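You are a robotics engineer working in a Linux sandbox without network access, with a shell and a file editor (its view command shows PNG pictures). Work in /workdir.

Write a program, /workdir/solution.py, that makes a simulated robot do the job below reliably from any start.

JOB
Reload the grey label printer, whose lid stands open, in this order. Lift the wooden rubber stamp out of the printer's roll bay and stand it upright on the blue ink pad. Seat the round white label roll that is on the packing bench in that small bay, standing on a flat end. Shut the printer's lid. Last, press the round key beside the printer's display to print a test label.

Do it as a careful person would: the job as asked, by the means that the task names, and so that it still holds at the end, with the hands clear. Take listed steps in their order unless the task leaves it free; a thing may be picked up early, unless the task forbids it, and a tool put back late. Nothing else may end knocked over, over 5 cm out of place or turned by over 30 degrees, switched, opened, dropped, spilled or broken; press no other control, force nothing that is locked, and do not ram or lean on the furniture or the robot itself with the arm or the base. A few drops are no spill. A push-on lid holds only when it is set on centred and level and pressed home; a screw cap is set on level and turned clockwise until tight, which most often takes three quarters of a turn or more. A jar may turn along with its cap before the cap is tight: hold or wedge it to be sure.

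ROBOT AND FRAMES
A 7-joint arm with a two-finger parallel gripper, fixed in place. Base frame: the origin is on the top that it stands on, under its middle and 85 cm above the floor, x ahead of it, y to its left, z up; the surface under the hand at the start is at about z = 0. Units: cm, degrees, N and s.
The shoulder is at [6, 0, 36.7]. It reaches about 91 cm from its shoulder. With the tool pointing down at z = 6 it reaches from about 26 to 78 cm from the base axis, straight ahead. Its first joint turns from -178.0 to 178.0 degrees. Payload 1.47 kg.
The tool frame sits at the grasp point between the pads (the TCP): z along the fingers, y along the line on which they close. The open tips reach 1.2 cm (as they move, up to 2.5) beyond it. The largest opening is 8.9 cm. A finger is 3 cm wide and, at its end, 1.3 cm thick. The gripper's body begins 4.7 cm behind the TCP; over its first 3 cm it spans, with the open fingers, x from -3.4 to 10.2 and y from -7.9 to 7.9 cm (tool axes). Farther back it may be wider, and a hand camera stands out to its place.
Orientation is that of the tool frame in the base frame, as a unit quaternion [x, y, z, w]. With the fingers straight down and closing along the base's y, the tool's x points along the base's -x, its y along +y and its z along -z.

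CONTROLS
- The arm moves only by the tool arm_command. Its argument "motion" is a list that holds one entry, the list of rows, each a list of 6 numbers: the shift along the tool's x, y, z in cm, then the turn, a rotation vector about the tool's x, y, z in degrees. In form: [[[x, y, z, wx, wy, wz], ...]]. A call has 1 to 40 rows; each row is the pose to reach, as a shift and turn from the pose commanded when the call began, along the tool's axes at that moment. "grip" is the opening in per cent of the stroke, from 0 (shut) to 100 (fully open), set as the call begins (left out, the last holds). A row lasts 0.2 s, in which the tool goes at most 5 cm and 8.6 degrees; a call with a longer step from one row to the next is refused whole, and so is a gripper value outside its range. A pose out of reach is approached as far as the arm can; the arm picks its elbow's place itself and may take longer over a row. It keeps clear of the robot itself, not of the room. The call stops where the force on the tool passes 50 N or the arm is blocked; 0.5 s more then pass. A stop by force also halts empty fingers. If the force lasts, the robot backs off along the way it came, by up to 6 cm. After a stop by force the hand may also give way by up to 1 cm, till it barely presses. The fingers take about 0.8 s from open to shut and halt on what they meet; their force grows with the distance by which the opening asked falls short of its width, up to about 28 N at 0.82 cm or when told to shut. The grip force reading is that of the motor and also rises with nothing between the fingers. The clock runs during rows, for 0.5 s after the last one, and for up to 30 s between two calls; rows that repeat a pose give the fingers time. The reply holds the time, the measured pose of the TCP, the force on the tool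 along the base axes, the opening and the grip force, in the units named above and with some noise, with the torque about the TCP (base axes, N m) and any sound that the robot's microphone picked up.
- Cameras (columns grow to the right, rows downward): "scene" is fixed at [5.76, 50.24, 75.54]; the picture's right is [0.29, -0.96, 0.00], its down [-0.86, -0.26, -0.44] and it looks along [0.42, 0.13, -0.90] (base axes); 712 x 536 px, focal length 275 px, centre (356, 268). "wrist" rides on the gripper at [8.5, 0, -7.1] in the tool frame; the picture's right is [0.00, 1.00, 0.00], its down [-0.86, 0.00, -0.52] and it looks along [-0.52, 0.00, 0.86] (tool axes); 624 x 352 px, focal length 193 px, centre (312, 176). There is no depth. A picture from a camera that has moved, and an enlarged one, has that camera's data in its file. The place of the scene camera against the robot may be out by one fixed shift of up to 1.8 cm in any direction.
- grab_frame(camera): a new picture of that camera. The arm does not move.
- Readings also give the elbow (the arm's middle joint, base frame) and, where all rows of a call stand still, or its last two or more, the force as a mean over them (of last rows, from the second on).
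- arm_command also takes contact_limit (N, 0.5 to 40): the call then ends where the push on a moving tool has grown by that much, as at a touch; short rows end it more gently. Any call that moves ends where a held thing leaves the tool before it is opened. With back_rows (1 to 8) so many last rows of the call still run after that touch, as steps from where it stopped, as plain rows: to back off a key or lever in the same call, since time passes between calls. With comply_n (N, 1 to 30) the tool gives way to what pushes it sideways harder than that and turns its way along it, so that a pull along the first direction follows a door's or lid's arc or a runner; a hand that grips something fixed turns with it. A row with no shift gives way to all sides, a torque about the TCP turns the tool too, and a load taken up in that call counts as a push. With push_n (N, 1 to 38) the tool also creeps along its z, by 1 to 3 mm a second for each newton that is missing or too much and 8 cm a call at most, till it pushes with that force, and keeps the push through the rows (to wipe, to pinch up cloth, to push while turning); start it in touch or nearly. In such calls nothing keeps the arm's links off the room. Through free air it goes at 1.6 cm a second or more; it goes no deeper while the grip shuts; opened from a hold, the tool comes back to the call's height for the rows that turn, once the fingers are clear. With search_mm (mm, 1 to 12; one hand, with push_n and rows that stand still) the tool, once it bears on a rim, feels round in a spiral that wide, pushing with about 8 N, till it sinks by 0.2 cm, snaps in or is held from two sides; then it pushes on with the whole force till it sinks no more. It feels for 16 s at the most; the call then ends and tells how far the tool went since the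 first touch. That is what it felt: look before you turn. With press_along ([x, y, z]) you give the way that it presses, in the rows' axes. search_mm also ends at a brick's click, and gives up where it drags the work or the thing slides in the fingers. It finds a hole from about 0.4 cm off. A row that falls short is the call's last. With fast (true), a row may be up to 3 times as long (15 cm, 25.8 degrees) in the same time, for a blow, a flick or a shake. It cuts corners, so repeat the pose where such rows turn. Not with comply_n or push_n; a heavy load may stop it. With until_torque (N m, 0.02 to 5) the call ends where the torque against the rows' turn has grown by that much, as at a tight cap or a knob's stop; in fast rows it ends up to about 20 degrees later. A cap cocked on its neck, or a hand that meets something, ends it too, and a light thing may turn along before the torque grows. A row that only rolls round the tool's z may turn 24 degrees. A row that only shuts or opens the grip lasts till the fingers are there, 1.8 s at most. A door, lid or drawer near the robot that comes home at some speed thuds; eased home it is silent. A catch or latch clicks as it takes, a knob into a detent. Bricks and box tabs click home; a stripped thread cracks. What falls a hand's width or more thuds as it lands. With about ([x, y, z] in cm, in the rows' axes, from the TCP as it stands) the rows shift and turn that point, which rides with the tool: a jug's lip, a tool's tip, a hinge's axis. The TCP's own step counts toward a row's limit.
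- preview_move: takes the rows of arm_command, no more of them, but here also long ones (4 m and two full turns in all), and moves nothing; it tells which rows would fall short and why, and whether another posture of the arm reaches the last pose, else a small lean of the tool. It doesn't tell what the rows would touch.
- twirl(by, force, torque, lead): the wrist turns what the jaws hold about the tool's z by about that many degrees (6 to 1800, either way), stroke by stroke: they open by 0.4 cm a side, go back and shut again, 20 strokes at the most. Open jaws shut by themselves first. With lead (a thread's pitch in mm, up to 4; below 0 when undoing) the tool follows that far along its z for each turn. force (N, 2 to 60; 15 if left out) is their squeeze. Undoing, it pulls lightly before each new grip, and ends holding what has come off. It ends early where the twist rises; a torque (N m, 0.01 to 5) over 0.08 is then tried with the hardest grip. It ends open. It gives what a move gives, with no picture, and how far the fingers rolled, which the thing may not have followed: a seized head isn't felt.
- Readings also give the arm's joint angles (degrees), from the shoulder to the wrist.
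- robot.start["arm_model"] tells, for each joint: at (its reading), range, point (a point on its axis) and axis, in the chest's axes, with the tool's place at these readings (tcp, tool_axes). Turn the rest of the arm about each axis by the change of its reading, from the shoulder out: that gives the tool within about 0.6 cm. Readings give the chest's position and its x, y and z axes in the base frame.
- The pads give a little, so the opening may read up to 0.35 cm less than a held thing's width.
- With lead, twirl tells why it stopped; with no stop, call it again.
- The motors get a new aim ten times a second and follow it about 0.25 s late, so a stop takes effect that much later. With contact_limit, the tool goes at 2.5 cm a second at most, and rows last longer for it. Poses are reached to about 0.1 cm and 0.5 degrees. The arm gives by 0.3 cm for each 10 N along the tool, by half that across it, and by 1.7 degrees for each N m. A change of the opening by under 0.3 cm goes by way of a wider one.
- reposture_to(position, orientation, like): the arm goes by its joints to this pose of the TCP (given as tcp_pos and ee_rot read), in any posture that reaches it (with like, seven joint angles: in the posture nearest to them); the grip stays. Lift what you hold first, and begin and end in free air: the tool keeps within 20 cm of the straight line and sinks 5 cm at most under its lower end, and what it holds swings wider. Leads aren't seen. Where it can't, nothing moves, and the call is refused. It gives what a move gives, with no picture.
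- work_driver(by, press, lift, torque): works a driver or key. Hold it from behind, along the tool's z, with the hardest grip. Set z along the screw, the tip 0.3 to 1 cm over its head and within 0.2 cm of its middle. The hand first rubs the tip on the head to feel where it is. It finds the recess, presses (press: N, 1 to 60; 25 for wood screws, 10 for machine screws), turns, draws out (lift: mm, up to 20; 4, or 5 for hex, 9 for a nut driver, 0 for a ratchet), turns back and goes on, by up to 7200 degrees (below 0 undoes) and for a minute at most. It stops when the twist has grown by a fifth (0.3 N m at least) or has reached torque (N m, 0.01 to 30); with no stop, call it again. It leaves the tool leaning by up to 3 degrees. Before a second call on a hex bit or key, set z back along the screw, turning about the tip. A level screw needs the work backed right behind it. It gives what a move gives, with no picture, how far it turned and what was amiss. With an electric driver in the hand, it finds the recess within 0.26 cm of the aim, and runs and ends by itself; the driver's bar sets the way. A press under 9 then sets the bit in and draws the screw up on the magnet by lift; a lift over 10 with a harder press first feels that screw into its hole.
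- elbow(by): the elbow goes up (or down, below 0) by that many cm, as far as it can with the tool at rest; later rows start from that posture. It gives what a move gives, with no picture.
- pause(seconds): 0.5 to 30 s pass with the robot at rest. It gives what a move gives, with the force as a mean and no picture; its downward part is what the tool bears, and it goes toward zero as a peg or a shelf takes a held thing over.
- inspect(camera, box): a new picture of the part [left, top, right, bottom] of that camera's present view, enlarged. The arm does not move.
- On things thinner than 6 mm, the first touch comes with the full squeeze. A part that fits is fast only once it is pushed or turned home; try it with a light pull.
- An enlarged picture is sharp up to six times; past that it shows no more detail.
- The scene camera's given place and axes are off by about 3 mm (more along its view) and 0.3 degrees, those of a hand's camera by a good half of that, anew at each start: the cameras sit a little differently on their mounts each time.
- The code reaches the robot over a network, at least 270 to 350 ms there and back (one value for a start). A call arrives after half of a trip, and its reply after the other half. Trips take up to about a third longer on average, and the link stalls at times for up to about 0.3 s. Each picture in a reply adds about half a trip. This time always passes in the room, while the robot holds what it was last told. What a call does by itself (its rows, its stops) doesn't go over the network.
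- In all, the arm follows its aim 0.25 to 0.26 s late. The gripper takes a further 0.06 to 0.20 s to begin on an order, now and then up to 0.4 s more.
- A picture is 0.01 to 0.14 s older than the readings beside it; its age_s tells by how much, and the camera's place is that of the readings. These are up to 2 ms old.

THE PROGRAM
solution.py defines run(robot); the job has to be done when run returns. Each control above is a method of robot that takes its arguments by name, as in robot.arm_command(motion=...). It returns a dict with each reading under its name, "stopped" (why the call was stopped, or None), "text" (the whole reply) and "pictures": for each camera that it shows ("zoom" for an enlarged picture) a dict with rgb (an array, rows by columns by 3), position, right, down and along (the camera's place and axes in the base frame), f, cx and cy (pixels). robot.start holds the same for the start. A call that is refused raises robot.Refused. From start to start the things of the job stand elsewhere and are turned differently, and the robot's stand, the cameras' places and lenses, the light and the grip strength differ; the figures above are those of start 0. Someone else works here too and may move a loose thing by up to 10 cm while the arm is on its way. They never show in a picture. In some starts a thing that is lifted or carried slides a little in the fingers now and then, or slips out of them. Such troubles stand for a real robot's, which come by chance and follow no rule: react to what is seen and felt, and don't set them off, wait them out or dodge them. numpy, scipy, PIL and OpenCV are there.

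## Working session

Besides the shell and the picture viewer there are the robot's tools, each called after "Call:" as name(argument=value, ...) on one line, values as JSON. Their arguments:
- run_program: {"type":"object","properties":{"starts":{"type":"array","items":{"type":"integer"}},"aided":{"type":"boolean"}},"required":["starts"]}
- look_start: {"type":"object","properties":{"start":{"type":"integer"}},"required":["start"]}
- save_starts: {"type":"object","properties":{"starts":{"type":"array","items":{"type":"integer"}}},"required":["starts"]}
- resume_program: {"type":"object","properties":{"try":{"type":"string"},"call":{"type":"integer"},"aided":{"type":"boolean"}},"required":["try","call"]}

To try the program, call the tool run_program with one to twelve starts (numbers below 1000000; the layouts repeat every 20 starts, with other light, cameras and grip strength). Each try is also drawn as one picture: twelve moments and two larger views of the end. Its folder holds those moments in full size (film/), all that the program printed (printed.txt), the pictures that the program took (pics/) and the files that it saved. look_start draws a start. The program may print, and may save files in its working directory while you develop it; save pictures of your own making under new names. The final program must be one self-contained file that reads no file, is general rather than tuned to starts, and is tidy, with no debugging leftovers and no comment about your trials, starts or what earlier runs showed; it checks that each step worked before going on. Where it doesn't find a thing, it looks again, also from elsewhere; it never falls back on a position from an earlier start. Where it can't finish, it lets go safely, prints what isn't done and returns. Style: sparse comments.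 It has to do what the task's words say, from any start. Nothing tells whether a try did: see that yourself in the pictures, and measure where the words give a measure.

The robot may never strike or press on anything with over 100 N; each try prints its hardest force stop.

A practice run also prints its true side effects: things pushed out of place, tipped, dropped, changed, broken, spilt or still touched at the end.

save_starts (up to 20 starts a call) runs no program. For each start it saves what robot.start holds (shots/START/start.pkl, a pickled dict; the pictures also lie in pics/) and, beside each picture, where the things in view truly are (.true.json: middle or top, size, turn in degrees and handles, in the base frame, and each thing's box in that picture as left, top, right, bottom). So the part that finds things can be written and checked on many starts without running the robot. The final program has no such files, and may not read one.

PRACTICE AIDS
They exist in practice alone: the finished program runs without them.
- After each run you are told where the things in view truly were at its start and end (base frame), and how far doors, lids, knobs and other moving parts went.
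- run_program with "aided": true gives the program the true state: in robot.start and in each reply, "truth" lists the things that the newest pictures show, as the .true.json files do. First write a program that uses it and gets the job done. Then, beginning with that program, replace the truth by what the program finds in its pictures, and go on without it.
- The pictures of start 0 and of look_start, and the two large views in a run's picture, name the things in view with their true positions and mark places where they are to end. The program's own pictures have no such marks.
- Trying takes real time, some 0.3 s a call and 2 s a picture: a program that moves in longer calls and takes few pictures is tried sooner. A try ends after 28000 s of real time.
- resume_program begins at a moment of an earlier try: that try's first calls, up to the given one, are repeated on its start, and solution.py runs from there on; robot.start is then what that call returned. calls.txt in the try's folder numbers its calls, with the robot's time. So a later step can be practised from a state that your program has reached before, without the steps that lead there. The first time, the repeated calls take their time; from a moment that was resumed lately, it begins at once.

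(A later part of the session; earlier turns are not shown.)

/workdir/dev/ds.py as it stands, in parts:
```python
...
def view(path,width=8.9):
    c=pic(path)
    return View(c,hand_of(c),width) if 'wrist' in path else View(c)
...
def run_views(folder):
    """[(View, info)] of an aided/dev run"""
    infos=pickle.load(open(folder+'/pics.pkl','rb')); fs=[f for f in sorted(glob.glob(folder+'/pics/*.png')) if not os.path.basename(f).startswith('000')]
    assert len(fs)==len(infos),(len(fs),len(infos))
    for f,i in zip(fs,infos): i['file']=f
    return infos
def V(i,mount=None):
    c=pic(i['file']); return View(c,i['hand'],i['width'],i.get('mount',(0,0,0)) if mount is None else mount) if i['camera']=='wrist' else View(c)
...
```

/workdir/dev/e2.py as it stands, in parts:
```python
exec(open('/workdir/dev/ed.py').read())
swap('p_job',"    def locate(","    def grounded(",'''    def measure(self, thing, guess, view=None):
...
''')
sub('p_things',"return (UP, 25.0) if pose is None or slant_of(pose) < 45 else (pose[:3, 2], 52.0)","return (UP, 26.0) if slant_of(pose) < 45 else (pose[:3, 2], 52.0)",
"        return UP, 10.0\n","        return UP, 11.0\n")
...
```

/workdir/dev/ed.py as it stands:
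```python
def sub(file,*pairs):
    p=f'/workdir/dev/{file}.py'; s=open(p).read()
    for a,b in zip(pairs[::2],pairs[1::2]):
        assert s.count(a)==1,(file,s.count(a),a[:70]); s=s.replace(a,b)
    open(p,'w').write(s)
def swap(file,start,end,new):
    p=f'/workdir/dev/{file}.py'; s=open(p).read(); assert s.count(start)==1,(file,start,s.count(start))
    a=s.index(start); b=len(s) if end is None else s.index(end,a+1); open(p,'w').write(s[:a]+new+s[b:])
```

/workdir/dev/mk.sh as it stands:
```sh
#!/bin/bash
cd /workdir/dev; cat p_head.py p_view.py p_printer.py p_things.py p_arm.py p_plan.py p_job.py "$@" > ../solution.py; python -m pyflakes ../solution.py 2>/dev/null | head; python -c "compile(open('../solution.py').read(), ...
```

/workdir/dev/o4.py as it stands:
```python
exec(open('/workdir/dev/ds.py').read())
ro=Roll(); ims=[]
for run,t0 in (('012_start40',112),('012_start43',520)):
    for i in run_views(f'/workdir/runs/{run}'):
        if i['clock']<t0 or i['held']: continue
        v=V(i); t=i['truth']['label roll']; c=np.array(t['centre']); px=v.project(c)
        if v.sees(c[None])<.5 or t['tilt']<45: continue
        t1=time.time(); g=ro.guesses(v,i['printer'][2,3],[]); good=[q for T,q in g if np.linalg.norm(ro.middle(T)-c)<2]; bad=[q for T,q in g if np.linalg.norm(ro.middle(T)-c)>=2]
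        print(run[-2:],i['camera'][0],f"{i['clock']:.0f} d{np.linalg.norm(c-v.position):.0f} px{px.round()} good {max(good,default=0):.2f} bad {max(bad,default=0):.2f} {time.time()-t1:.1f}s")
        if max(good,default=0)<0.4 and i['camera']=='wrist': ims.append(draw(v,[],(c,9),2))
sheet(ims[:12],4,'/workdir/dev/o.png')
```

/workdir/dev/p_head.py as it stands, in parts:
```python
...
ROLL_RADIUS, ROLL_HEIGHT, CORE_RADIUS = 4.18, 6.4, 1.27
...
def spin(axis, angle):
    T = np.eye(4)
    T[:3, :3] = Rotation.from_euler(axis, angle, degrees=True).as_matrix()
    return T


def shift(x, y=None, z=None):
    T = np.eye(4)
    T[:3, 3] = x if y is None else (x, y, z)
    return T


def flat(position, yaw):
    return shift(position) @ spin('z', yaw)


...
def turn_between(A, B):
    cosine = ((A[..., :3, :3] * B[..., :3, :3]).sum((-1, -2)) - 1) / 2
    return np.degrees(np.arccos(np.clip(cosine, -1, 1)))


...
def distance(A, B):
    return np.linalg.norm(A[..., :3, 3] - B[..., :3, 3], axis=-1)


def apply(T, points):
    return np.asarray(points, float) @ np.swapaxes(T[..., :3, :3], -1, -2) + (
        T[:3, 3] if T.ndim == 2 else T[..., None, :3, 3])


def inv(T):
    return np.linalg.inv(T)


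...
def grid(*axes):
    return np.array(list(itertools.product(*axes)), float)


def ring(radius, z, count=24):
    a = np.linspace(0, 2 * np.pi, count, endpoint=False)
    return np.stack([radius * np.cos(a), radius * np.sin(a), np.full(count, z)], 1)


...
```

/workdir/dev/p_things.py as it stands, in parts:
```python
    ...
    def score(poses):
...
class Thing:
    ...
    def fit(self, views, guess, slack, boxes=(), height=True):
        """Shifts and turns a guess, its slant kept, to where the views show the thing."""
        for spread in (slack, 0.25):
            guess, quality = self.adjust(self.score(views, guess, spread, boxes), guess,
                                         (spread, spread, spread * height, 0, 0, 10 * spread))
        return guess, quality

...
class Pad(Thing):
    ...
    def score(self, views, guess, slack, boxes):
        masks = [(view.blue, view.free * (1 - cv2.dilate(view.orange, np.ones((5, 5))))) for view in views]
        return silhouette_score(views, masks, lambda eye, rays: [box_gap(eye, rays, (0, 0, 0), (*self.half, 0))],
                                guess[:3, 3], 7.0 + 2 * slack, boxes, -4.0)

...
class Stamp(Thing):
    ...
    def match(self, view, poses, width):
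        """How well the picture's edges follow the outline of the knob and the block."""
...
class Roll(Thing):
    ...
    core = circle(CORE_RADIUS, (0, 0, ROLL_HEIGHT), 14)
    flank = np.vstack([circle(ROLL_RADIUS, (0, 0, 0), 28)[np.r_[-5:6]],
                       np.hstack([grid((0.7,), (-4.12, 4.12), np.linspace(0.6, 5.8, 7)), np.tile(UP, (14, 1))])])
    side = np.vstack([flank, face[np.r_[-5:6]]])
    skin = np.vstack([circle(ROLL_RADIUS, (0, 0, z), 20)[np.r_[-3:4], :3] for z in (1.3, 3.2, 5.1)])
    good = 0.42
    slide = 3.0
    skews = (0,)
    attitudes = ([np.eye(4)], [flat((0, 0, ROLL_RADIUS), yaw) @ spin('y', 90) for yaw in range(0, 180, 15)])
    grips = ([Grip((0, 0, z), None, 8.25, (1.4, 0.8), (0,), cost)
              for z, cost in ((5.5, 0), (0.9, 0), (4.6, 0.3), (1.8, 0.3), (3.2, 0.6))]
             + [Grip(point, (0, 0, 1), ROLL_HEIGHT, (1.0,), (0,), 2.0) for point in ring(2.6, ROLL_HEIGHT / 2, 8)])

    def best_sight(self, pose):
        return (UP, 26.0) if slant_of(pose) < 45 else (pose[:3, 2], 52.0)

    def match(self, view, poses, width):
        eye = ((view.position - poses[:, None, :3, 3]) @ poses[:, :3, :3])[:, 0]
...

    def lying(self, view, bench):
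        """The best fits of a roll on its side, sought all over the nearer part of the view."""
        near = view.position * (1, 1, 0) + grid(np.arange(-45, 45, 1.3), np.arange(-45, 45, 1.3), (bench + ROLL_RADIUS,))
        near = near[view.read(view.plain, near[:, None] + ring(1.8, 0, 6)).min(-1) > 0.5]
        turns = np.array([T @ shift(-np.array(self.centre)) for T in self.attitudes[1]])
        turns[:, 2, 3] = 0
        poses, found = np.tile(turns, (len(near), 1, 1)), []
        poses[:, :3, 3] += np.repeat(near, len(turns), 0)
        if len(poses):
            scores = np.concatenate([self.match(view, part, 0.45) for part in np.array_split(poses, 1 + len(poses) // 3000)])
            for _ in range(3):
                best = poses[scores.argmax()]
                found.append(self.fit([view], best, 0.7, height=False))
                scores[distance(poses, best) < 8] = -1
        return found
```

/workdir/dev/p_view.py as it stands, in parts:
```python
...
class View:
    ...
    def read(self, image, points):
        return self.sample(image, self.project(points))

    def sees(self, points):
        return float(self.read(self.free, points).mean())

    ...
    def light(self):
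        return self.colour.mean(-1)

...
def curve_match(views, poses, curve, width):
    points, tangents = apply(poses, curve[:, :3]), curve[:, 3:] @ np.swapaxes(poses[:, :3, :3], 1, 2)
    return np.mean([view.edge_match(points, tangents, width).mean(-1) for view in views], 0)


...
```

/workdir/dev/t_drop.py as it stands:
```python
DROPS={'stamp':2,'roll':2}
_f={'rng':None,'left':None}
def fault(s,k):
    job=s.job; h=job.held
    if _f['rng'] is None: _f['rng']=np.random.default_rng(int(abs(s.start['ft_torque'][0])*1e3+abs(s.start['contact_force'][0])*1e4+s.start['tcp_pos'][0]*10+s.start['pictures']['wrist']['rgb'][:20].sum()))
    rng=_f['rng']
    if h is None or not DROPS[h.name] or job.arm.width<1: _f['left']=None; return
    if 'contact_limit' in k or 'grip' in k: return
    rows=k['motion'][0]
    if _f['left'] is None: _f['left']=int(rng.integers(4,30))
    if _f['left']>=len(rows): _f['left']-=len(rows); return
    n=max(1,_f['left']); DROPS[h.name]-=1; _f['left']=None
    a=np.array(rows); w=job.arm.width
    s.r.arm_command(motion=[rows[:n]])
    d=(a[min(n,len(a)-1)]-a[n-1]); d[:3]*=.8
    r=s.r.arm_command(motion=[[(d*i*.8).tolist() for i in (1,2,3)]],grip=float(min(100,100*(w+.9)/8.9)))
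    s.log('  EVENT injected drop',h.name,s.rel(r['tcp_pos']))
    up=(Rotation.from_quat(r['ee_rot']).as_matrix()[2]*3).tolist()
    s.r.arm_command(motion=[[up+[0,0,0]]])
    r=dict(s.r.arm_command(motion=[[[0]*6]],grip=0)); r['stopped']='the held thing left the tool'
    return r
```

View /workdir/dev/o.png

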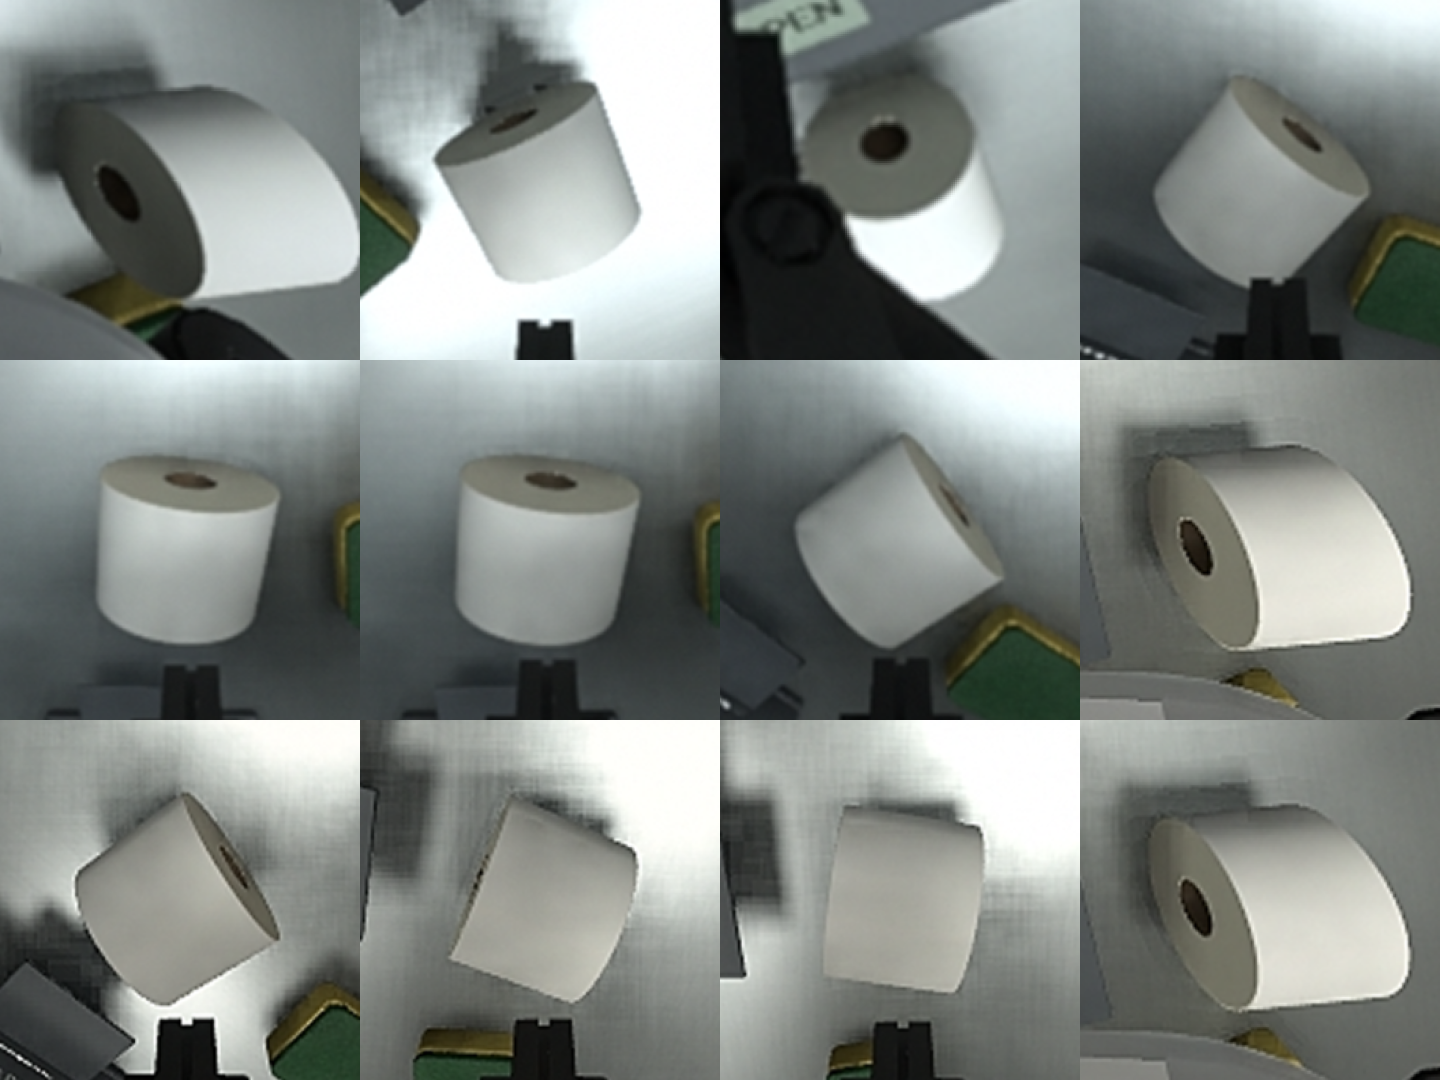

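```bash
cd /workdir/dev && cat > o5.py <<'EOF'
exec(open('/workdir/dev/ds.py').read())
ro=Roll()
for run,t0 in (('012_start40',112),('012_start43',520)):
    I=[i for i in run_views(f'/workdir/runs/{run}') if i['clock']>=t0 and not i['held'] and i['camera']=='wrist']
    vs=[V(i) for i in I]; c=np.array(I[-1]['truth']['label roll']['centre']); vs=[v for v in vs if v.sees(c[None])>.5]
    P=np.array([flat(c,y)@spin('y',90)@shift(0,0,-3.2) for y in range(0,180,3)]); T=P[ro.score(vs,None,.5,[])(P).argmax()]
    for v in vs:
        if np.linalg.norm(c-v.position)>30: continue
        eye=apply(inv(T),v.position); F=T@spin('z',np.degrees(np.arctan2(eye[1],eye[0]))); F=F@ro.over if eye[2]<3.2 else F
        print(run[-2:],f"end {(abs(eye[2]-3.2)-3.2)/np.linalg.norm(eye):.2f} q.1 {ro.match(v,T[None],.1)[0]:.2f} q.45 {ro.match(v,T[None],.45)[0]:.2f} side.1 {curve_match([v],F[None],ro.side,.1)[0]:.2f} side.45 {curve_match([v],F[None],ro.side,.45)[0]:.2f} plain {v.read(v.plain,apply(F,ro.skin)).mean():.2f} pre {v.read(v.plain,c+ring(1.8,0,6)).min():.2f}",
          f"light {v.read(v.light,c[None])[0]-np.median(v.light[v.free>0]):.2f} col {v.read(np.ptp(v.colour,axis=-1),c[None])[0]:.2f}")
EOF
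python o5.py
```

```text
40 end -0.07 q.1 0.38 q.45 0.40 side.1 0.38 side.45 0.41 plain 0.95 pre 1.00 light 0.76 col 0.05
40 end 0.20 q.1 0.50 q.45 0.43 side.1 0.50 side.45 0.42 plain 1.00 pre 0.98 light 0.56 col 0.05
40 end 0.14 q.1 0.49 q.45 0.44 side.1 0.49 side.45 0.43 plain 1.00 pre 1.00 light 0.44 col 0.05
40 end -0.02 q.1 0.38 q.45 0.36 side.1 0.38 side.45 0.35 plain 0.95 pre 1.00 light 0.35 col 0.05
40 end 0.26 q.1 0.25 q.45 0.26 side.1 0.31 side.45 0.34 plain 0.76 pre 0.00 light 0.46 col 0.05
40 end 0.11 q.1 0.41 q.45 0.36 side.1 0.38 side.45 0.33 plain 1.00 pre 1.00 light 0.58 col 0.05
40 end -0.11 q.1 0.34 q.45 0.35 side.1 0.37 side.45 0.38 plain 0.89 pre 1.00 light 0.36 col 0.05
40 end -0.07 q.1 0.32 q.45 0.32 side.1 0.34 side.45 0.34 plain 0.90 pre 1.00 light 0.42 col 0.05
40 end 0.29 q.1 0.32 q.45 0.36 side.1 0.31 side.45 0.40 plain 0.94 pre 0.22 light 0.73 col 0.05
40 end 0.30 q.1 0.33 q.45 0.36 side.1 0.32 side.45 0.37 plain 0.94 pre 0.64 light 0.67 col 0.05
40 end -0.05 q.1 0.37 q.45 0.33 side.1 0.39 side.45 0.35 plain 0.90 pre 1.00 light 0.39 col 0.05
40 end 0.14 q.1 0.27 q.45 0.31 side.1 0.30 side.45 0.35 plain 0.86 pre 1.00 light 0.42 col 0.06
40 end 0.11 q.1 0.38 q.45 0.36 side.1 0.38 side.45 0.35 plain 0.95 pre 1.00 light 0.34 col 0.05
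43 end 0.13 q.1 0.32 q.45 0.26 side.1 0.35 side.45 0.28 plain 0.88 pre 1.00 light 0.43 col 0.05
43 end 0.13 q.1 0.41 q.45 0.38 side.1 0.44 side.45 0.40 plain 0.92 pre 1.00 light 0.42 col 0.05
43 end 0.04 q.1 0.34 q.45 0.31 side.1 0.36 side.45 0.33 plain 0.90 pre 1.00 light 0.42 col 0.05
43 end 0.20 q.1 0.33 q.45 0.30 side.1 0.35 side.45 0.31 plain 0.90 pre 1.00 light 0.49 col 0.06
43 end 0.27 q.1 0.36 q.45 0.37 side.1 0.33 side.45 0.36 plain 0.94 pre 0.00 light 0.52 col 0.06
43 end -0.06 q.1 0.37 q.45 0.27 side.1 0.39 side.45 0.26 plain 0.92 pre 1.00 light 0.39 col 0.05
43 end 0.13 q.1 0.34 q.45 0.27 side.1 0.37 side.45 0.28 plain 0.90 pre 1.00 light 0.44 col 0.06
43 end 0.13 q.1 0.43 q.45 0.39 side.1 0.45 side.45 0.40 plain 0.94 pre 1.00 light 0.41 col 0.05
43 end 0.06 q.1 0.35 q.45 0.34 side.1 0.36 side.45 0.35 plain 0.92 pre 1.00 light 0.44 col 0.05
43 end 0.19 q.1 0.36 q.45 0.33 side.1 0.36 side.45 0.33 plain 0.93 pre 1.00 light 0.52 col 0.06
```

```bash
cd /workdir/dev && python - <<'EOF'
exec(open('/workdir/dev/ed.py').read())
swap('p_things',"    def lying(",None,'''    def lying(self, view, bench):
        """The best fits of a roll on its side, sought all over the nearer part of the view."""
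        steps = np.arange(-45, 45, 1.2)
        spots = view.position * (1, 1, 0) + grid(steps, steps, (bench,))
        spots = spots[view.read(view.plain, spots[:, None] + ring(1.5, 1.7 * ROLL_RADIUS, 6)).mean(-1) > 0.8]
        if not len(spots):
            return []
        poses = np.tile(self.attitudes[1], (len(spots), 1, 1))
        poses[:, :3, 3] += np.repeat(spots, len(self.attitudes[1]), 0)
        scores = np.concatenate([self.match(view, poses[i:i + 3000], 0.6) for i in range(0, len(poses), 3000)])
        found = []
        for _ in range(6):
            best = poses[scores.argmax()]
            found.append(self.fit([view], best, 0.9, height=False))
            scores[(distance(poses, best) < 5) & (turn_between(poses, best) < 40)] = -1
        return found
''')
sub('p_things',"""    attitudes = ([np.eye(4)], [flat((0, 0, ROLL_RADIUS), yaw) @ spin('y', 90) for yaw in range(0, 180, 15)])
""","""    attitudes = ([np.eye(4)], [flat((0, 0, ROLL_RADIUS), yaw) @ spin('y', 90) @ shift(0, 0, -ROLL_HEIGHT / 2)
                               for yaw in range(0, 180, 15)])
""")
EOF
python o4.py | awk '{printf "%s%s:%s/%s(%s) ", $2,$4,$(NF-3),$(NF-1),$NF} END{print ""}'
```

```text
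wd27:0.44/0.37(1.0s) wd44:0.35/0.37(1.1s) sd80:0.49/0.40(2.1s) wd27:0.50/0.30(1.4s) wd34:0.41/0.30(1.5s) sd80:0.51/0.41(1.1s) wd26:0.51/0.28(1.2s) wd45:0.40/0.38(1.0s) wd26:0.43/0.31(1.5s) wd27:0.36/0.21(1.6s) sd80:0.00/0.40(2.1s) wd45:0.52/0.40(0.7s) sd80:0.00/0.40(2.0s) wd28:0.45/0.33(1.1s) sd80:0.52/0.40(0.8s) wd27:0.42/0.33(1.5s) wd45:0.41/0.29(1.7s) wd27:0.41/0.26(1.2s) wd26:0.44/0.28(1.3s) sd80:0.00/0.42(1.8s) wd40:0.53/0.39(0.4s) wd27:0.45/0.28(1.3s) wd27:0.43/0.25(1.1s) sd80:0.00/0.41(1.5s) wd34:0.43/0.37(1.2s) wd27:0.38/0.25(1.6s) wd27:0.40/0.32(1.7s) sd80:0.00/0.41(1.8s) sd83:0.00/0.40(2.6s) wd40:0.39/0.40(1.0s) wd27:0.00/0.28(1.0s) wd27:0.45/0.29(1.0s) wd71:0.42/0.47(1.2s) wd27:0.38/0.32(1.1s) wd27:0.41/0.29(1.0s) wd38:0.57/0.38(0.4s) wd27:0.46/0.23(1.0s) wd27:0.00/0.33(1.1s) sd83:0.00/0.40(1.8s) wd38:0.56/0.42(0.4s) wd41:0.42/0.35(1.0s) sd83:0.00/0.40(1.7s) wd40:0.37/0.39(0.9s) wd27:0.39/0.26(0.9s) wd26:0.44/0.32(0.9s) wd71:0.00/0.47(1.1s) wd27:0.39/0.29(1.1s) wd27:0.44/0.33(1.0s) 
```

```bash
cd /workdir/dev && sed -i "s/^DROPS=.*/DROPS={'stamp':1,'roll':1}/" t_drop.py && ./mk.sh t_log.py t_drop.py
```

```text
1727 ../solution.py
```

Call:
run_program(starts=[60,63,64,66,69,71], aided=true)

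```text
start 60: the program ran to its end; ended at 325 s after 185 calls; force stops 0; side effects: none; picture: runs/013_start60/film.png
truly, at the start (base frame, cm): rubber stamp middle [10.1, 60.7, 5.1], turned 45.0 degrees; ink pad top [51.9, 57.8, 1.4], turned 156.0 degrees; label roll middle [44.1, 32.1, 3.2], turned 49.0 degrees; printer roll bay top [10.1, 60.7, 1.2], turned 45.0 degrees; printer lid middle [3.6, 67.1, 16.1], turned to 110.0 degrees (shut 0.0, open 110.0); print key middle [21.2, 55.9, 10.0], slid to -0.0 (shut 0.0, open 0.2); speed dial middle [-11.4, 44.0, 11.4], turned to 60.0 degrees (shut 0.0, open 120.0); roller outfeed button middle [-4.9, 40.3, 10.8], slid to -0.0 (shut 0.0, open 0.4); roller return button middle [-9.2, 36.1, 10.8], slid to -0.0 (shut 0.0, open 0.4); end barrier switch middle [-19.2, 36.2, 11.4], turned to 0.0 degrees (shut 0.0, open 70.0); reset button middle [-14.5, 30.8, 10.8], slid to -0.0 (shut 0.0, open 0.4); stop button middle [-18.4, 26.9, 10.8], slid to -0.0 (shut 0.0, open 0.4); direction switch middle [-26.3, 29.1, 11.4], turned to 0.0 degrees (shut 0.0, open 70.0); label printer plug middle [-10.3, 53.3, 5.0], turned 135.0 degrees; start button middle [-22.3, 23.0, 10.8], slid to -0.0 (shut 0.0, open 0.4); emergency stop button middle [-28.3, 18.4, 13.0], slid to 0.0 (shut 0.0, open 1.2)
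truly, at the end (base frame, cm): rubber stamp middle [51.8, 58.0, 5.3], turned 157.0 degrees; ink pad top [51.9, 57.8, 1.4], turned 156.0 degrees; label roll middle [10.2, 60.6, 4.4], turned -6.0 degrees; printer lid middle [9.8, 60.9, 10.8], turned to -0.0 degrees (shut 0.0, open 110.0); print key middle [21.2, 55.9, 10.0], slid to -0.0 (shut 0.0, open 0.2); label printer middle [14.5, 56.2, 5.0], turned 45.0 degrees; sponge middle [17.7, 30.4, 1.6]; roller outfeed button middle [-4.9, 40.3, 10.8], slid to -0.0 (shut 0.0, open 0.4); label printer cord middle [-2.8, 56.2, 0.9]; roller return button middle [-9.2, 36.1, 10.8], slid to -0.0 (shut 0.0, open 0.4); speed dial middle [-11.4, 44.0, 11.4], turned to 60.0 degrees (shut 0.0, open 120.0); scale power key middle [37.8, 73.2, 5.2], slid to -0.0 (shut 0.0, open 0.2); label printer plug middle [-10.3, 53.3, 5.0], turned 135.0 degrees; marker pen middle [-0.7, 29.0, 0.9], turned 51.0 degrees; check scale middle [27.4, 78.7, 3.5], turned 45.0 degrees; tare key middle [40.7, 76.0, 5.2], slid to -0.0 (shut 0.0, open 0.2)
truly, parts that move: printer lid turns from 0 (shut) to 110 (open) degrees: 110 at the start, -0 to 110 on the way, -0 at the end; print key slides from 0 (shut) to 2 (open) mm: -0 at the start, -0 to 1.3 on the way, -0 at the end; speed dial turns from 0 (shut) to 120 (open) degrees: 60 at the start, 60 to 60 on the way, 60 at the end; roller outfeed button slides from 0 (shut) to 4 (open) mm: -0 at the start, -0 to -0 on the way, -0 at the end; roller return button slides from 0 (shut) to 4 (open) mm: -0 at the start, -0 to -0 on the way, -0 at the end; end barrier switch turns from 0 (shut) to 70 (open) degrees: 0 at the start, 0 to 0 on the way, 0 at the end; reset button slides from 0 (shut) to 4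 (open) mm: -0 at the start, -0 to -0 on the way, -0 at the end; stop button slides from 0 (shut) to 4 (open) mm: -0 at the start, -0 to -0 on the way, -0 at the end
Trying again: the move was stopped: the held thing left the tool
Trying again: the move was stopped: the held thing left the tool
Done.

start 63: the program ran to its end; ended at 442 s after 234 calls; force stops 0; side effects: none; picture: runs/013_start63/film.png
truly, at the start (base frame, cm): rubber stamp middle [50.0, 45.8, 5.1], turned 0.0 degrees; ink pad top [72.8, 10.6, 1.4], turned -140.0 degrees; label roll middle [45.6, 3.7, 3.2], turned 149.0 degrees; printer roll bay top [50.0, 45.8, 1.2], turned 0.0 degrees; printer lid middle [50.0, 54.9, 16.1], turned to 110.0 degrees (shut 0.0, open 110.0); print key middle [54.5, 34.5, 10.0], slid to -0.0 (shut 0.0, open 0.2); roller return button middle [19.0, 42.0, 10.8], slid to -0.0 (shut 0.0, open 0.4); reset button middle [11.5, 42.0, 10.8], slid to -0.0 (shut 0.0, open 0.4); end barrier switch middle [12.0, 49.2, 11.4], turned to 0.0 degrees (shut 0.0, open 70.0); roller outfeed button middle [25.0, 42.0, 10.8], slid to -0.0 (shut 0.0, open 0.4); stop button middle [6.0, 42.0, 10.8], slid to -0.0 (shut 0.0, open 0.4); speed dial middle [23.0, 49.2, 11.4], turned to 60.0 degrees (shut 0.0, open 120.0); start button middle [0.5, 42.0, 10.8], slid to -0.0 (shut 0.0, open 0.4); direction switch middle [2.0, 49.2, 11.4], turned to 0.0 degrees (shut 0.0, open 70.0); emergency stop button middle [-7.0, 43.0, 13.0], slid to 0.0 (shut 0.0, open 1.2); main switch middle [-7.0, 56.5, 11.3], turned to 90.0 degrees (shut 0.0, open 90.0)
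truly, at the end (base frame, cm): rubber stamp middle [72.7, 10.5, 5.3], turned 41.0 degrees; ink pad top [72.8, 10.6, 1.4], turned -140.0 degrees; printer lid middle [50.0, 46.2, 10.8], turned to -0.0 degrees (shut 0.0, open 110.0); print key middle [54.5, 34.5, 10.0], slid to -0.0 (shut 0.0, open 0.2); label printer middle [50.0, 39.5, 5.0], turned 0.0 degrees; sponge middle [34.0, 19.0, 1.6]; roller outfeed button middle [25.0, 42.0, 10.8], slid to -0.0 (shut 0.0, open 0.4); scale power key middle [78.5, 35.0, 5.2], slid to -0.0 (shut 0.0, open 0.2); label printer cord middle [37.8, 51.7, 0.9]; roller return button middle [19.0, 42.0, 10.8], slid to -0.0 (shut 0.0, open 0.4); speed dial middle [23.0, 49.2, 11.4], turned to 60.0 degrees (shut 0.0, open 120.0); check scale middle [75.0, 46.3, 3.5], turned 0.0 degrees; ink pad middle [75.1, 7.8, 0.8], turned -140.0 degrees; tare key middle [82.5, 35.0, 5.2], slid to -0.0 (shut 0.0, open 0.2); marker pen middle [20.0, 31.0, 0.9], turned 6.0 degrees; label printer plug middle [30.4, 55.0, 5.0], turned 90.0 degrees
truly, parts that move: printer lid turns from 0 (shut) to 110 (open) degrees: 110 at the start, -0 to 110 on the way, -0 at the end; print key slides from 0 (shut) to 2 (open) mm: -0 at the start, -0 to 1.3 on the way, -0 at the end; roller return button slides from 0 (shut) to 4 (open) mm: -0 at the start, -0 to -0 on the way, -0 at the end; reset button slides from 0 (shut) to 4 (open) mm: -0 at the start, -0 to -0 on the way, -0 at the end; end barrier switch turns from 0 (shut) to 70 (open) degrees: 0 at the start, 0 to 0 on the way, 0 at the end; roller outfeed button slides from 0 (shut) to 4 (open) mm: -0 at the start, -0 to -0 on the way, -0 at the end; stop button slides from 0 (shut) to 4 (open) mm: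 -0 at the start, -0 to -0 on the way, -0 at the end; speed dial turns from 0 (shut) to 120 (open) degrees: 60 at the start, 60 to 60 on the way, 60 at the end
Trying again: the move was stopped: the held thing left the tool
Trying again: the move was stopped: the held thing left the tool
Done.

start 64: the program ran to its end; ended at 448 s after 273 calls; force stops 0; side effects: none; picture: runs/013_start64/film.png
truly, at the start (base frame, cm): rubber stamp middle [6.5, 64.2, 5.1], turned 45.0 degrees; ink pad top [51.6, 58.2, 1.4], turned -108.0 degrees; label roll middle [43.2, 47.6, 3.2], turned 49.0 degrees; printer roll bay top [6.5, 64.2, 1.2], turned 45.0 degrees; printer lid middle [0.1, 70.6, 16.1], turned to 110.0 degrees (shut 0.0, open 110.0); print key middle [17.7, 59.4, 10.0], slid to -0.0 (shut 0.0, open 0.2); roller return button middle [-12.7, 39.6, 10.8], slid to -0.0 (shut 0.0, open 0.4); roller outfeed button middle [-8.5, 43.8, 10.8], slid to -0.0 (shut 0.0, open 0.4); reset button middle [-18.0, 34.3, 10.8], slid to -0.0 (shut 0.0, open 0.4); speed dial middle [-15.0, 47.5, 11.4], turned to 60.0 degrees (shut 0.0, open 120.0); end barrier switch middle [-22.8, 39.7, 11.4], turned to 0.0 degrees (shut 0.0, open 70.0); stop button middle [-21.9, 30.4, 10.8], slid to -0.0 (shut 0.0, open 0.4); start button middle [-25.8, 26.5, 10.8], slid to -0.0 (shut 0.0, open 0.4); direction switch middle [-29.8, 32.7, 11.4], turned to 0.0 degrees (shut 0.0, open 70.0); emergency stop button middle [-31.8, 21.9, 13.0], slid to 0.0 (shut 0.0, open 1.2); marker pen middle [-4.2, 32.5, 0.9], turned 51.0 degrees
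truly, at the end (base frame, cm): rubber stamp middle [52.4, 58.3, 5.3], turned 76.0 degrees; ink pad top [51.6, 58.2, 1.4], turned -108.0 degrees; label roll middle [6.7, 64.1, 4.4], turned -36.0 degrees; printer lid middle [6.2, 64.5, 10.8], turned to -0.0 degrees (shut 0.0, open 110.0); print key middle [17.7, 59.4, 10.0], slid to -0.0 (shut 0.0, open 0.2); label printer middle [11.0, 59.7, 5.0], turned 45.0 degrees; sponge middle [14.1, 33.9, 1.6]; roller outfeed button middle [-8.5, 43.8, 10.8], slid to -0.0 (shut 0.0, open 0.4); roller return button middle [-12.7, 39.6, 10.8], slid to -0.0 (shut 0.0, open 0.4); label printer cord middle [-6.3, 59.8, 0.9]; speed dial middle [-15.0, 47.5, 11.4], turned to 60.0 degrees (shut 0.0, open 120.0); scale power key middle [34.3, 76.7, 5.2], slid to -0.0 (shut 0.0, open 0.2); marker pen middle [-4.2, 32.5, 0.9], turned 51.0 degrees; label printer plug middle [-13.9, 56.8, 5.0], turned 135.0 degrees; check scale middle [23.9, 82.2, 3.5], turned 45.0 degrees; tare key middle [37.1, 79.5, 5.2], slid to -0.0 (shut 0.0, open 0.2)
truly, parts that move: printer lid turns from 0 (shut) to 110 (open) degrees: 110 at the start, -0 to 110 on the way, -0 at the end; print key slides from 0 (shut) to 2 (open) mm: -0 at the start, -0 to 1.2 on the way, -0 at the end; roller return button slides from 0 (shut) to 4 (open) mm: -0 at the start, -0 to -0 on the way, -0 at the end; roller outfeed button slides from 0 (shut) to 4 (open) mm: -0 at the start, -0 to -0 on the way, -0 at the end; reset button slides from 0 (shut) to 4 (open) mm: -0 at the start, -0 to -0 on the way, -0 at the end; speed dial turns from 0 (shut) to 120 (open) degrees: 60 at the start, 60 to 60 on the way, 60 at the end; end barrier switch turns from 0 (shut) to 70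 (open) degrees: 0 at the start, 0 to 0 on the way, 0 at the end; stop button slides from 0 (shut) to 4 (open) mm: -0 at the start, -0 to -0 on the way, -0 at the end
Trying again: the move was stopped: the held thing left the tool
Trying again: the move was stopped: the held thing left the tool
Trying again: the roll did not come down where it should
Trying again: the roll did not come down where it should
Trying again: the roll did not come down where it should
Trying again: the roll did not come down where it should
Trying again: the roll has slipped out
Done.

start 66: the program ran to its end; ended at 542 s after 298 calls; force stops 0; side effects: none; picture: runs/013_start66/film.png
truly, at the start (base frame, cm): rubber stamp middle [10.1, 60.7, 5.1], turned 45.0 degrees; ink pad top [59.8, 51.5, 1.4], turned 96.0 degrees; label roll middle [37.1, 55.9, 3.2], turned -96.0 degrees; printer lid middle [3.6, 67.1, 16.1], turned to 110.0 degrees (shut 0.0, open 110.0); print key middle [21.2, 55.9, 10.0], slid to -0.0 (shut 0.0, open 0.2); sponge middle [17.7, 30.4, 1.6]
truly, at the end (base frame, cm): label roll middle [10.1, 60.5, 4.4], turned 121.0 degrees; printer lid middle [9.8, 60.9, 10.8], turned to -0.0 degrees (shut 0.0, open 110.0); print key middle [21.2, 55.9, 10.0], slid to -0.0 (shut 0.0, open 0.2); label printer middle [14.5, 56.2, 5.0], turned 45.0 degrees; sponge middle [17.7, 30.4, 1.6]; roller outfeed button middle [-4.9, 40.3, 10.8], slid to -0.0 (shut 0.0, open 0.4); label printer cord middle [-2.8, 56.2, 0.9]; speed dial middle [-11.4, 44.0, 11.4], turned to 60.0 degrees (shut 0.0, open 120.0); roller return button middle [-9.2, 36.1, 10.8], slid to -0.0 (shut 0.0, open 0.4); scale power key middle [37.8, 73.2, 5.2], slid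 to -0.0 (shut 0.0, open 0.2); label printer plug middle [-10.3, 53.3, 5.0], turned 135.0 degrees; marker pen middle [-0.7, 29.0, 0.9], turned 51.0 degrees; check scale middle [27.4, 78.7, 3.5], turned 45.0 degrees; tare key middle [40.7, 76.0, 5.2], slid to -0.0 (shut 0.0, open 0.2); batch card middle [6.0, 19.4, 0.0], turned 42.0 degrees; reset button middle [-14.5, 30.8, 10.8], slid to -0.0 (shut 0.0, open 0.4)
truly, parts that move: printer lid turns from 0 (shut) to 110 (open) degrees: 110 at the start, -0 to 110 on the way, -0 at the end; print key slides from 0 (shut) to 2 (open) mm: -0 at the start, -0 to 1.1 on the way, -0 at the end; roller outfeed button slides from 0 (shut) to 4 (open) mm: -0 at the start, -0 to -0 on the way, -0 at the end; speed dial turns from 0 (shut) to 120 (open) degrees: 60 at the start, 60 to 60 on the way, 60 at the end; scale power key slides from 0 (shut) to 2 (open) mm: -0 at the start, -0 to -0 on the way, -0 at the end; roller return button slides from 0 (shut) to 4 (open) mm: -0 at the start, -0 to -0 on the way, -0 at the end; tare key slides from 0 (shut) to 2 (open) mm: -0 at the start, -0 to -0 on the way, -0 at the end; spray bottle trigger turns from 0 (shut) to 20 (open) degrees: -0 at the start, -0 to -0 on the way, -0 at the end
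Trying again: the move was stopped: the held thing left the tool
solution.py:634: RuntimeWarning: invalid value encountered in divide
  return curve_match([view], poses @ facing, self.knob, width) + (fits * shown).sum(-1) / shown.sum(-1)
Trying again: the stamp is not between the fingers
Trying again: the move was stopped: the held thing left the tool
Done.

start 69: the program ran to its end; ended at 287 s after 163 calls; force stops 0; side effects: none; picture: runs/013_start69/film.png
truly, at the start (base frame, cm): rubber stamp middle [50.0, 45.8, 5.1], turned 0.0 degrees; ink pad top [62.8, 7.1, 1.4], turned 92.0 degrees; label roll middle [38.0, 1.2, 3.2], turned 79.0 degrees; printer roll bay top [50.0, 45.8, 1.2], turned 0.0 degrees; printer lid middle [50.0, 54.9, 16.1], turned to 110.0 degrees (shut 0.0, open 110.0); print key middle [54.5, 34.5, 10.0], slid to -0.0 (shut 0.0, open 0.2); roller outfeed button middle [25.0, 42.0, 10.8], slid to -0.0 (shut 0.0, open 0.4); speed dial middle [23.0, 49.2, 11.4], turned to 60.0 degrees (shut 0.0, open 120.0); roller return button middle [19.0, 42.0, 10.8], slid to -0.0 (shut 0.0, open 0.4); label printer middle [50.0, 39.5, 5.0], turned 0.0 degrees; sponge middle [34.0, 19.0, 1.6]; label printer plug middle [30.4, 55.0, 5.0], turned 90.0 degrees; label printer cord middle [37.8, 51.7, 0.9]; marker pen middle [20.0, 31.0, 0.9], turned 6.0 degrees
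truly, at the end (base frame, cm): rubber stamp middle [63.1, 7.3, 5.3], turned 91.0 degrees; ink pad top [62.8, 7.1, 1.4], turned 92.0 degrees; label roll middle [50.1, 45.7, 4.4], turned -18.0 degrees; printer lid middle [50.0, 46.2, 10.8], turned to -0.0 degrees (shut 0.0, open 110.0); print key middle [54.5, 34.5, 10.0], slid to -0.0 (shut 0.0, open 0.2); label printer middle [50.0, 39.5, 5.0], turned 0.0 degrees; sponge middle [34.0, 19.0, 1.6]; roller outfeed button middle [25.0, 42.0, 10.8], slid to -0.0 (shut 0.0, open 0.4); ink pad middle [59.2, 7.0, 0.8], turned 92.0 degrees; roller return button middle [19.0, 42.0, 10.8], slid to -0.0 (shut 0.0, open 0.4); label printer cord middle [37.8, 51.7, 0.9]; speed dial middle [23.0, 49.2, 11.4], turned to 60.0 degrees (shut 0.0, open 120.0); scale power key middle [78.5, 35.0, 5.2], slid to -0.0 (shut 0.0, open 0.2); marker pen middle [20.0, 31.0, 0.9], turned 6.0 degrees; label printer plug middle [30.4, 55.0, 5.0], turned 90.0 degrees; check scale middle [75.0, 46.3, 3.5], turned 0.0 degrees
truly, parts that move: printer lid turns from 0 (shut) to 110 (open) degrees: 110 at the start, -0 to 110 on the way, -0 at the end; print key slides from 0 (shut) to 2 (open) mm: -0 at the start, -0 to 1.1 on the way, -0 at the end; roller outfeed button slides from 0 (shut) to 4 (open) mm: -0 at the start, -0 to -0 on the way, -0 at the end; speed dial turns from 0 (shut) to 120 (open) degrees: 60 at the start, 60 to 60 on the way, 60 at the end; roller return button slides from 0 (shut) to 4 (open) mm: -0 at the start, -0 to -0 on the way, -0 at the end; scale power key slides from 0 (shut) to 2 (open) mm: -0 at the start, -0 to -0 on the way, -0 at the end; tare key slides from 0 (shut) to 2 (open) mm: -0 at the start, -0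 to -0 on the way, -0 at the end; spray bottle trigger turns from 0 (shut) to 20 (open) degrees: -0 at the start, -0 to -0 on the way, -0 at the end
Trying again: the move was stopped: the held thing left the tool
Trying again: the move was stopped: the held thing left the tool
Done.

start 71: the program ran to its end; ended at 288 s after 167 calls; force stops 0; side effects: none; picture: runs/013_start71/film.png
truly, at the start (base frame, cm): rubber stamp middle [50.0, 45.8, 5.1], turned 0.0 degrees; ink pad top [63.0, 19.5, 1.4], turned 155.0 degrees; label roll middle [63.0, -4.4, 3.2], turned -85.0 degrees; printer roll bay top [50.0, 45.8, 1.2], turned 0.0 degrees; printer lid middle [50.0, 54.9, 16.1], turned to 110.0 degrees (shut 0.0, open 110.0); print key middle [54.5, 34.5, 10.0], slid to -0.0 (shut 0.0, open 0.2); sponge middle [34.0, 19.0, 1.6]; roller outfeed button middle [25.0, 42.0, 10.8], slid to -0.0 (shut 0.0, open 0.4); batch card middle [18.0, 19.5, 0.0], turned -3.0 degrees
truly, at the end (base frame, cm): rubber stamp middle [62.8, 19.3, 5.3], turned -23.0 degrees; ink pad top [63.0, 19.5, 1.4], turned 156.0 degrees; printer lid middle [50.0, 46.2, 10.8], turned to -0.0 degrees (shut 0.0, open 110.0); print key middle [54.5, 34.5, 10.0], slid to -0.0 (shut 0.0, open 0.2); label printer middle [50.0, 39.5, 5.0], turned 0.0 degrees; ink pad middle [61.5, 16.2, 0.8], turned 156.0 degrees; sponge middle [34.0, 19.0, 1.6]; roller outfeed button middle [25.0, 42.0, 10.8], slid to -0.0 (shut 0.0, open 0.4); scale power key middle [78.5, 35.0, 5.2], slid to -0.0 (shut 0.0, open 0.2); label printer cord middle [37.8, 51.7, 0.9]; roller return button middle [19.0, 42.0, 10.8], slid to -0.0 (shut 0.0, open 0.4); speed dial middle [23.0, 49.2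, 11.4], turned to 60.0 degrees (shut 0.0, open 120.0); check scale middle [75.0, 46.3, 3.5], turned 0.0 degrees; tare key middle [82.5, 35.0, 5.2], slid to -0.0 (shut 0.0, open 0.2); marker pen middle [20.0, 31.0, 0.9], turned 6.0 degrees; label printer plug middle [30.4, 55.0, 5.0], turned 90.0 degrees
truly, parts that move: printer lid turns from 0 (shut) to 110 (open) degrees: 110 at the start, -0 to 110 on the way, -0 at the end; print key slides from 0 (shut) to 2 (open) mm: -0 at the start, -0 to 1.2 on the way, -0 at the end; roller outfeed button slides from 0 (shut) to 4 (open) mm: -0 at the start, -0 to -0 on the way, -0 at the end; speed dial turns from 0 (shut) to 120 (open) degrees: 60 at the start, 60 to 60 on the way, 60 at the end; scale power key slides from 0 (shut) to 2 (open) mm: -0 at the start, -0 to -0 on the way, -0 at the end; roller return button slides from 0 (shut) to 4 (open) mm: -0 at the start, -0 to -0 on the way, -0 at the end; tare key slides from 0 (shut) to 2 (open) mm: -0 at the start, -0 to -0 on the way, -0 at the end; end barrier switch turns from 0 (shut) to 70 (open) degrees: 0 at the start, 0 to 0 on the way, 0 at the end
Trying again: the move was stopped: the held thing left the tool
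Trying again: the move was stopped: the held thing left the tool
Done.
```

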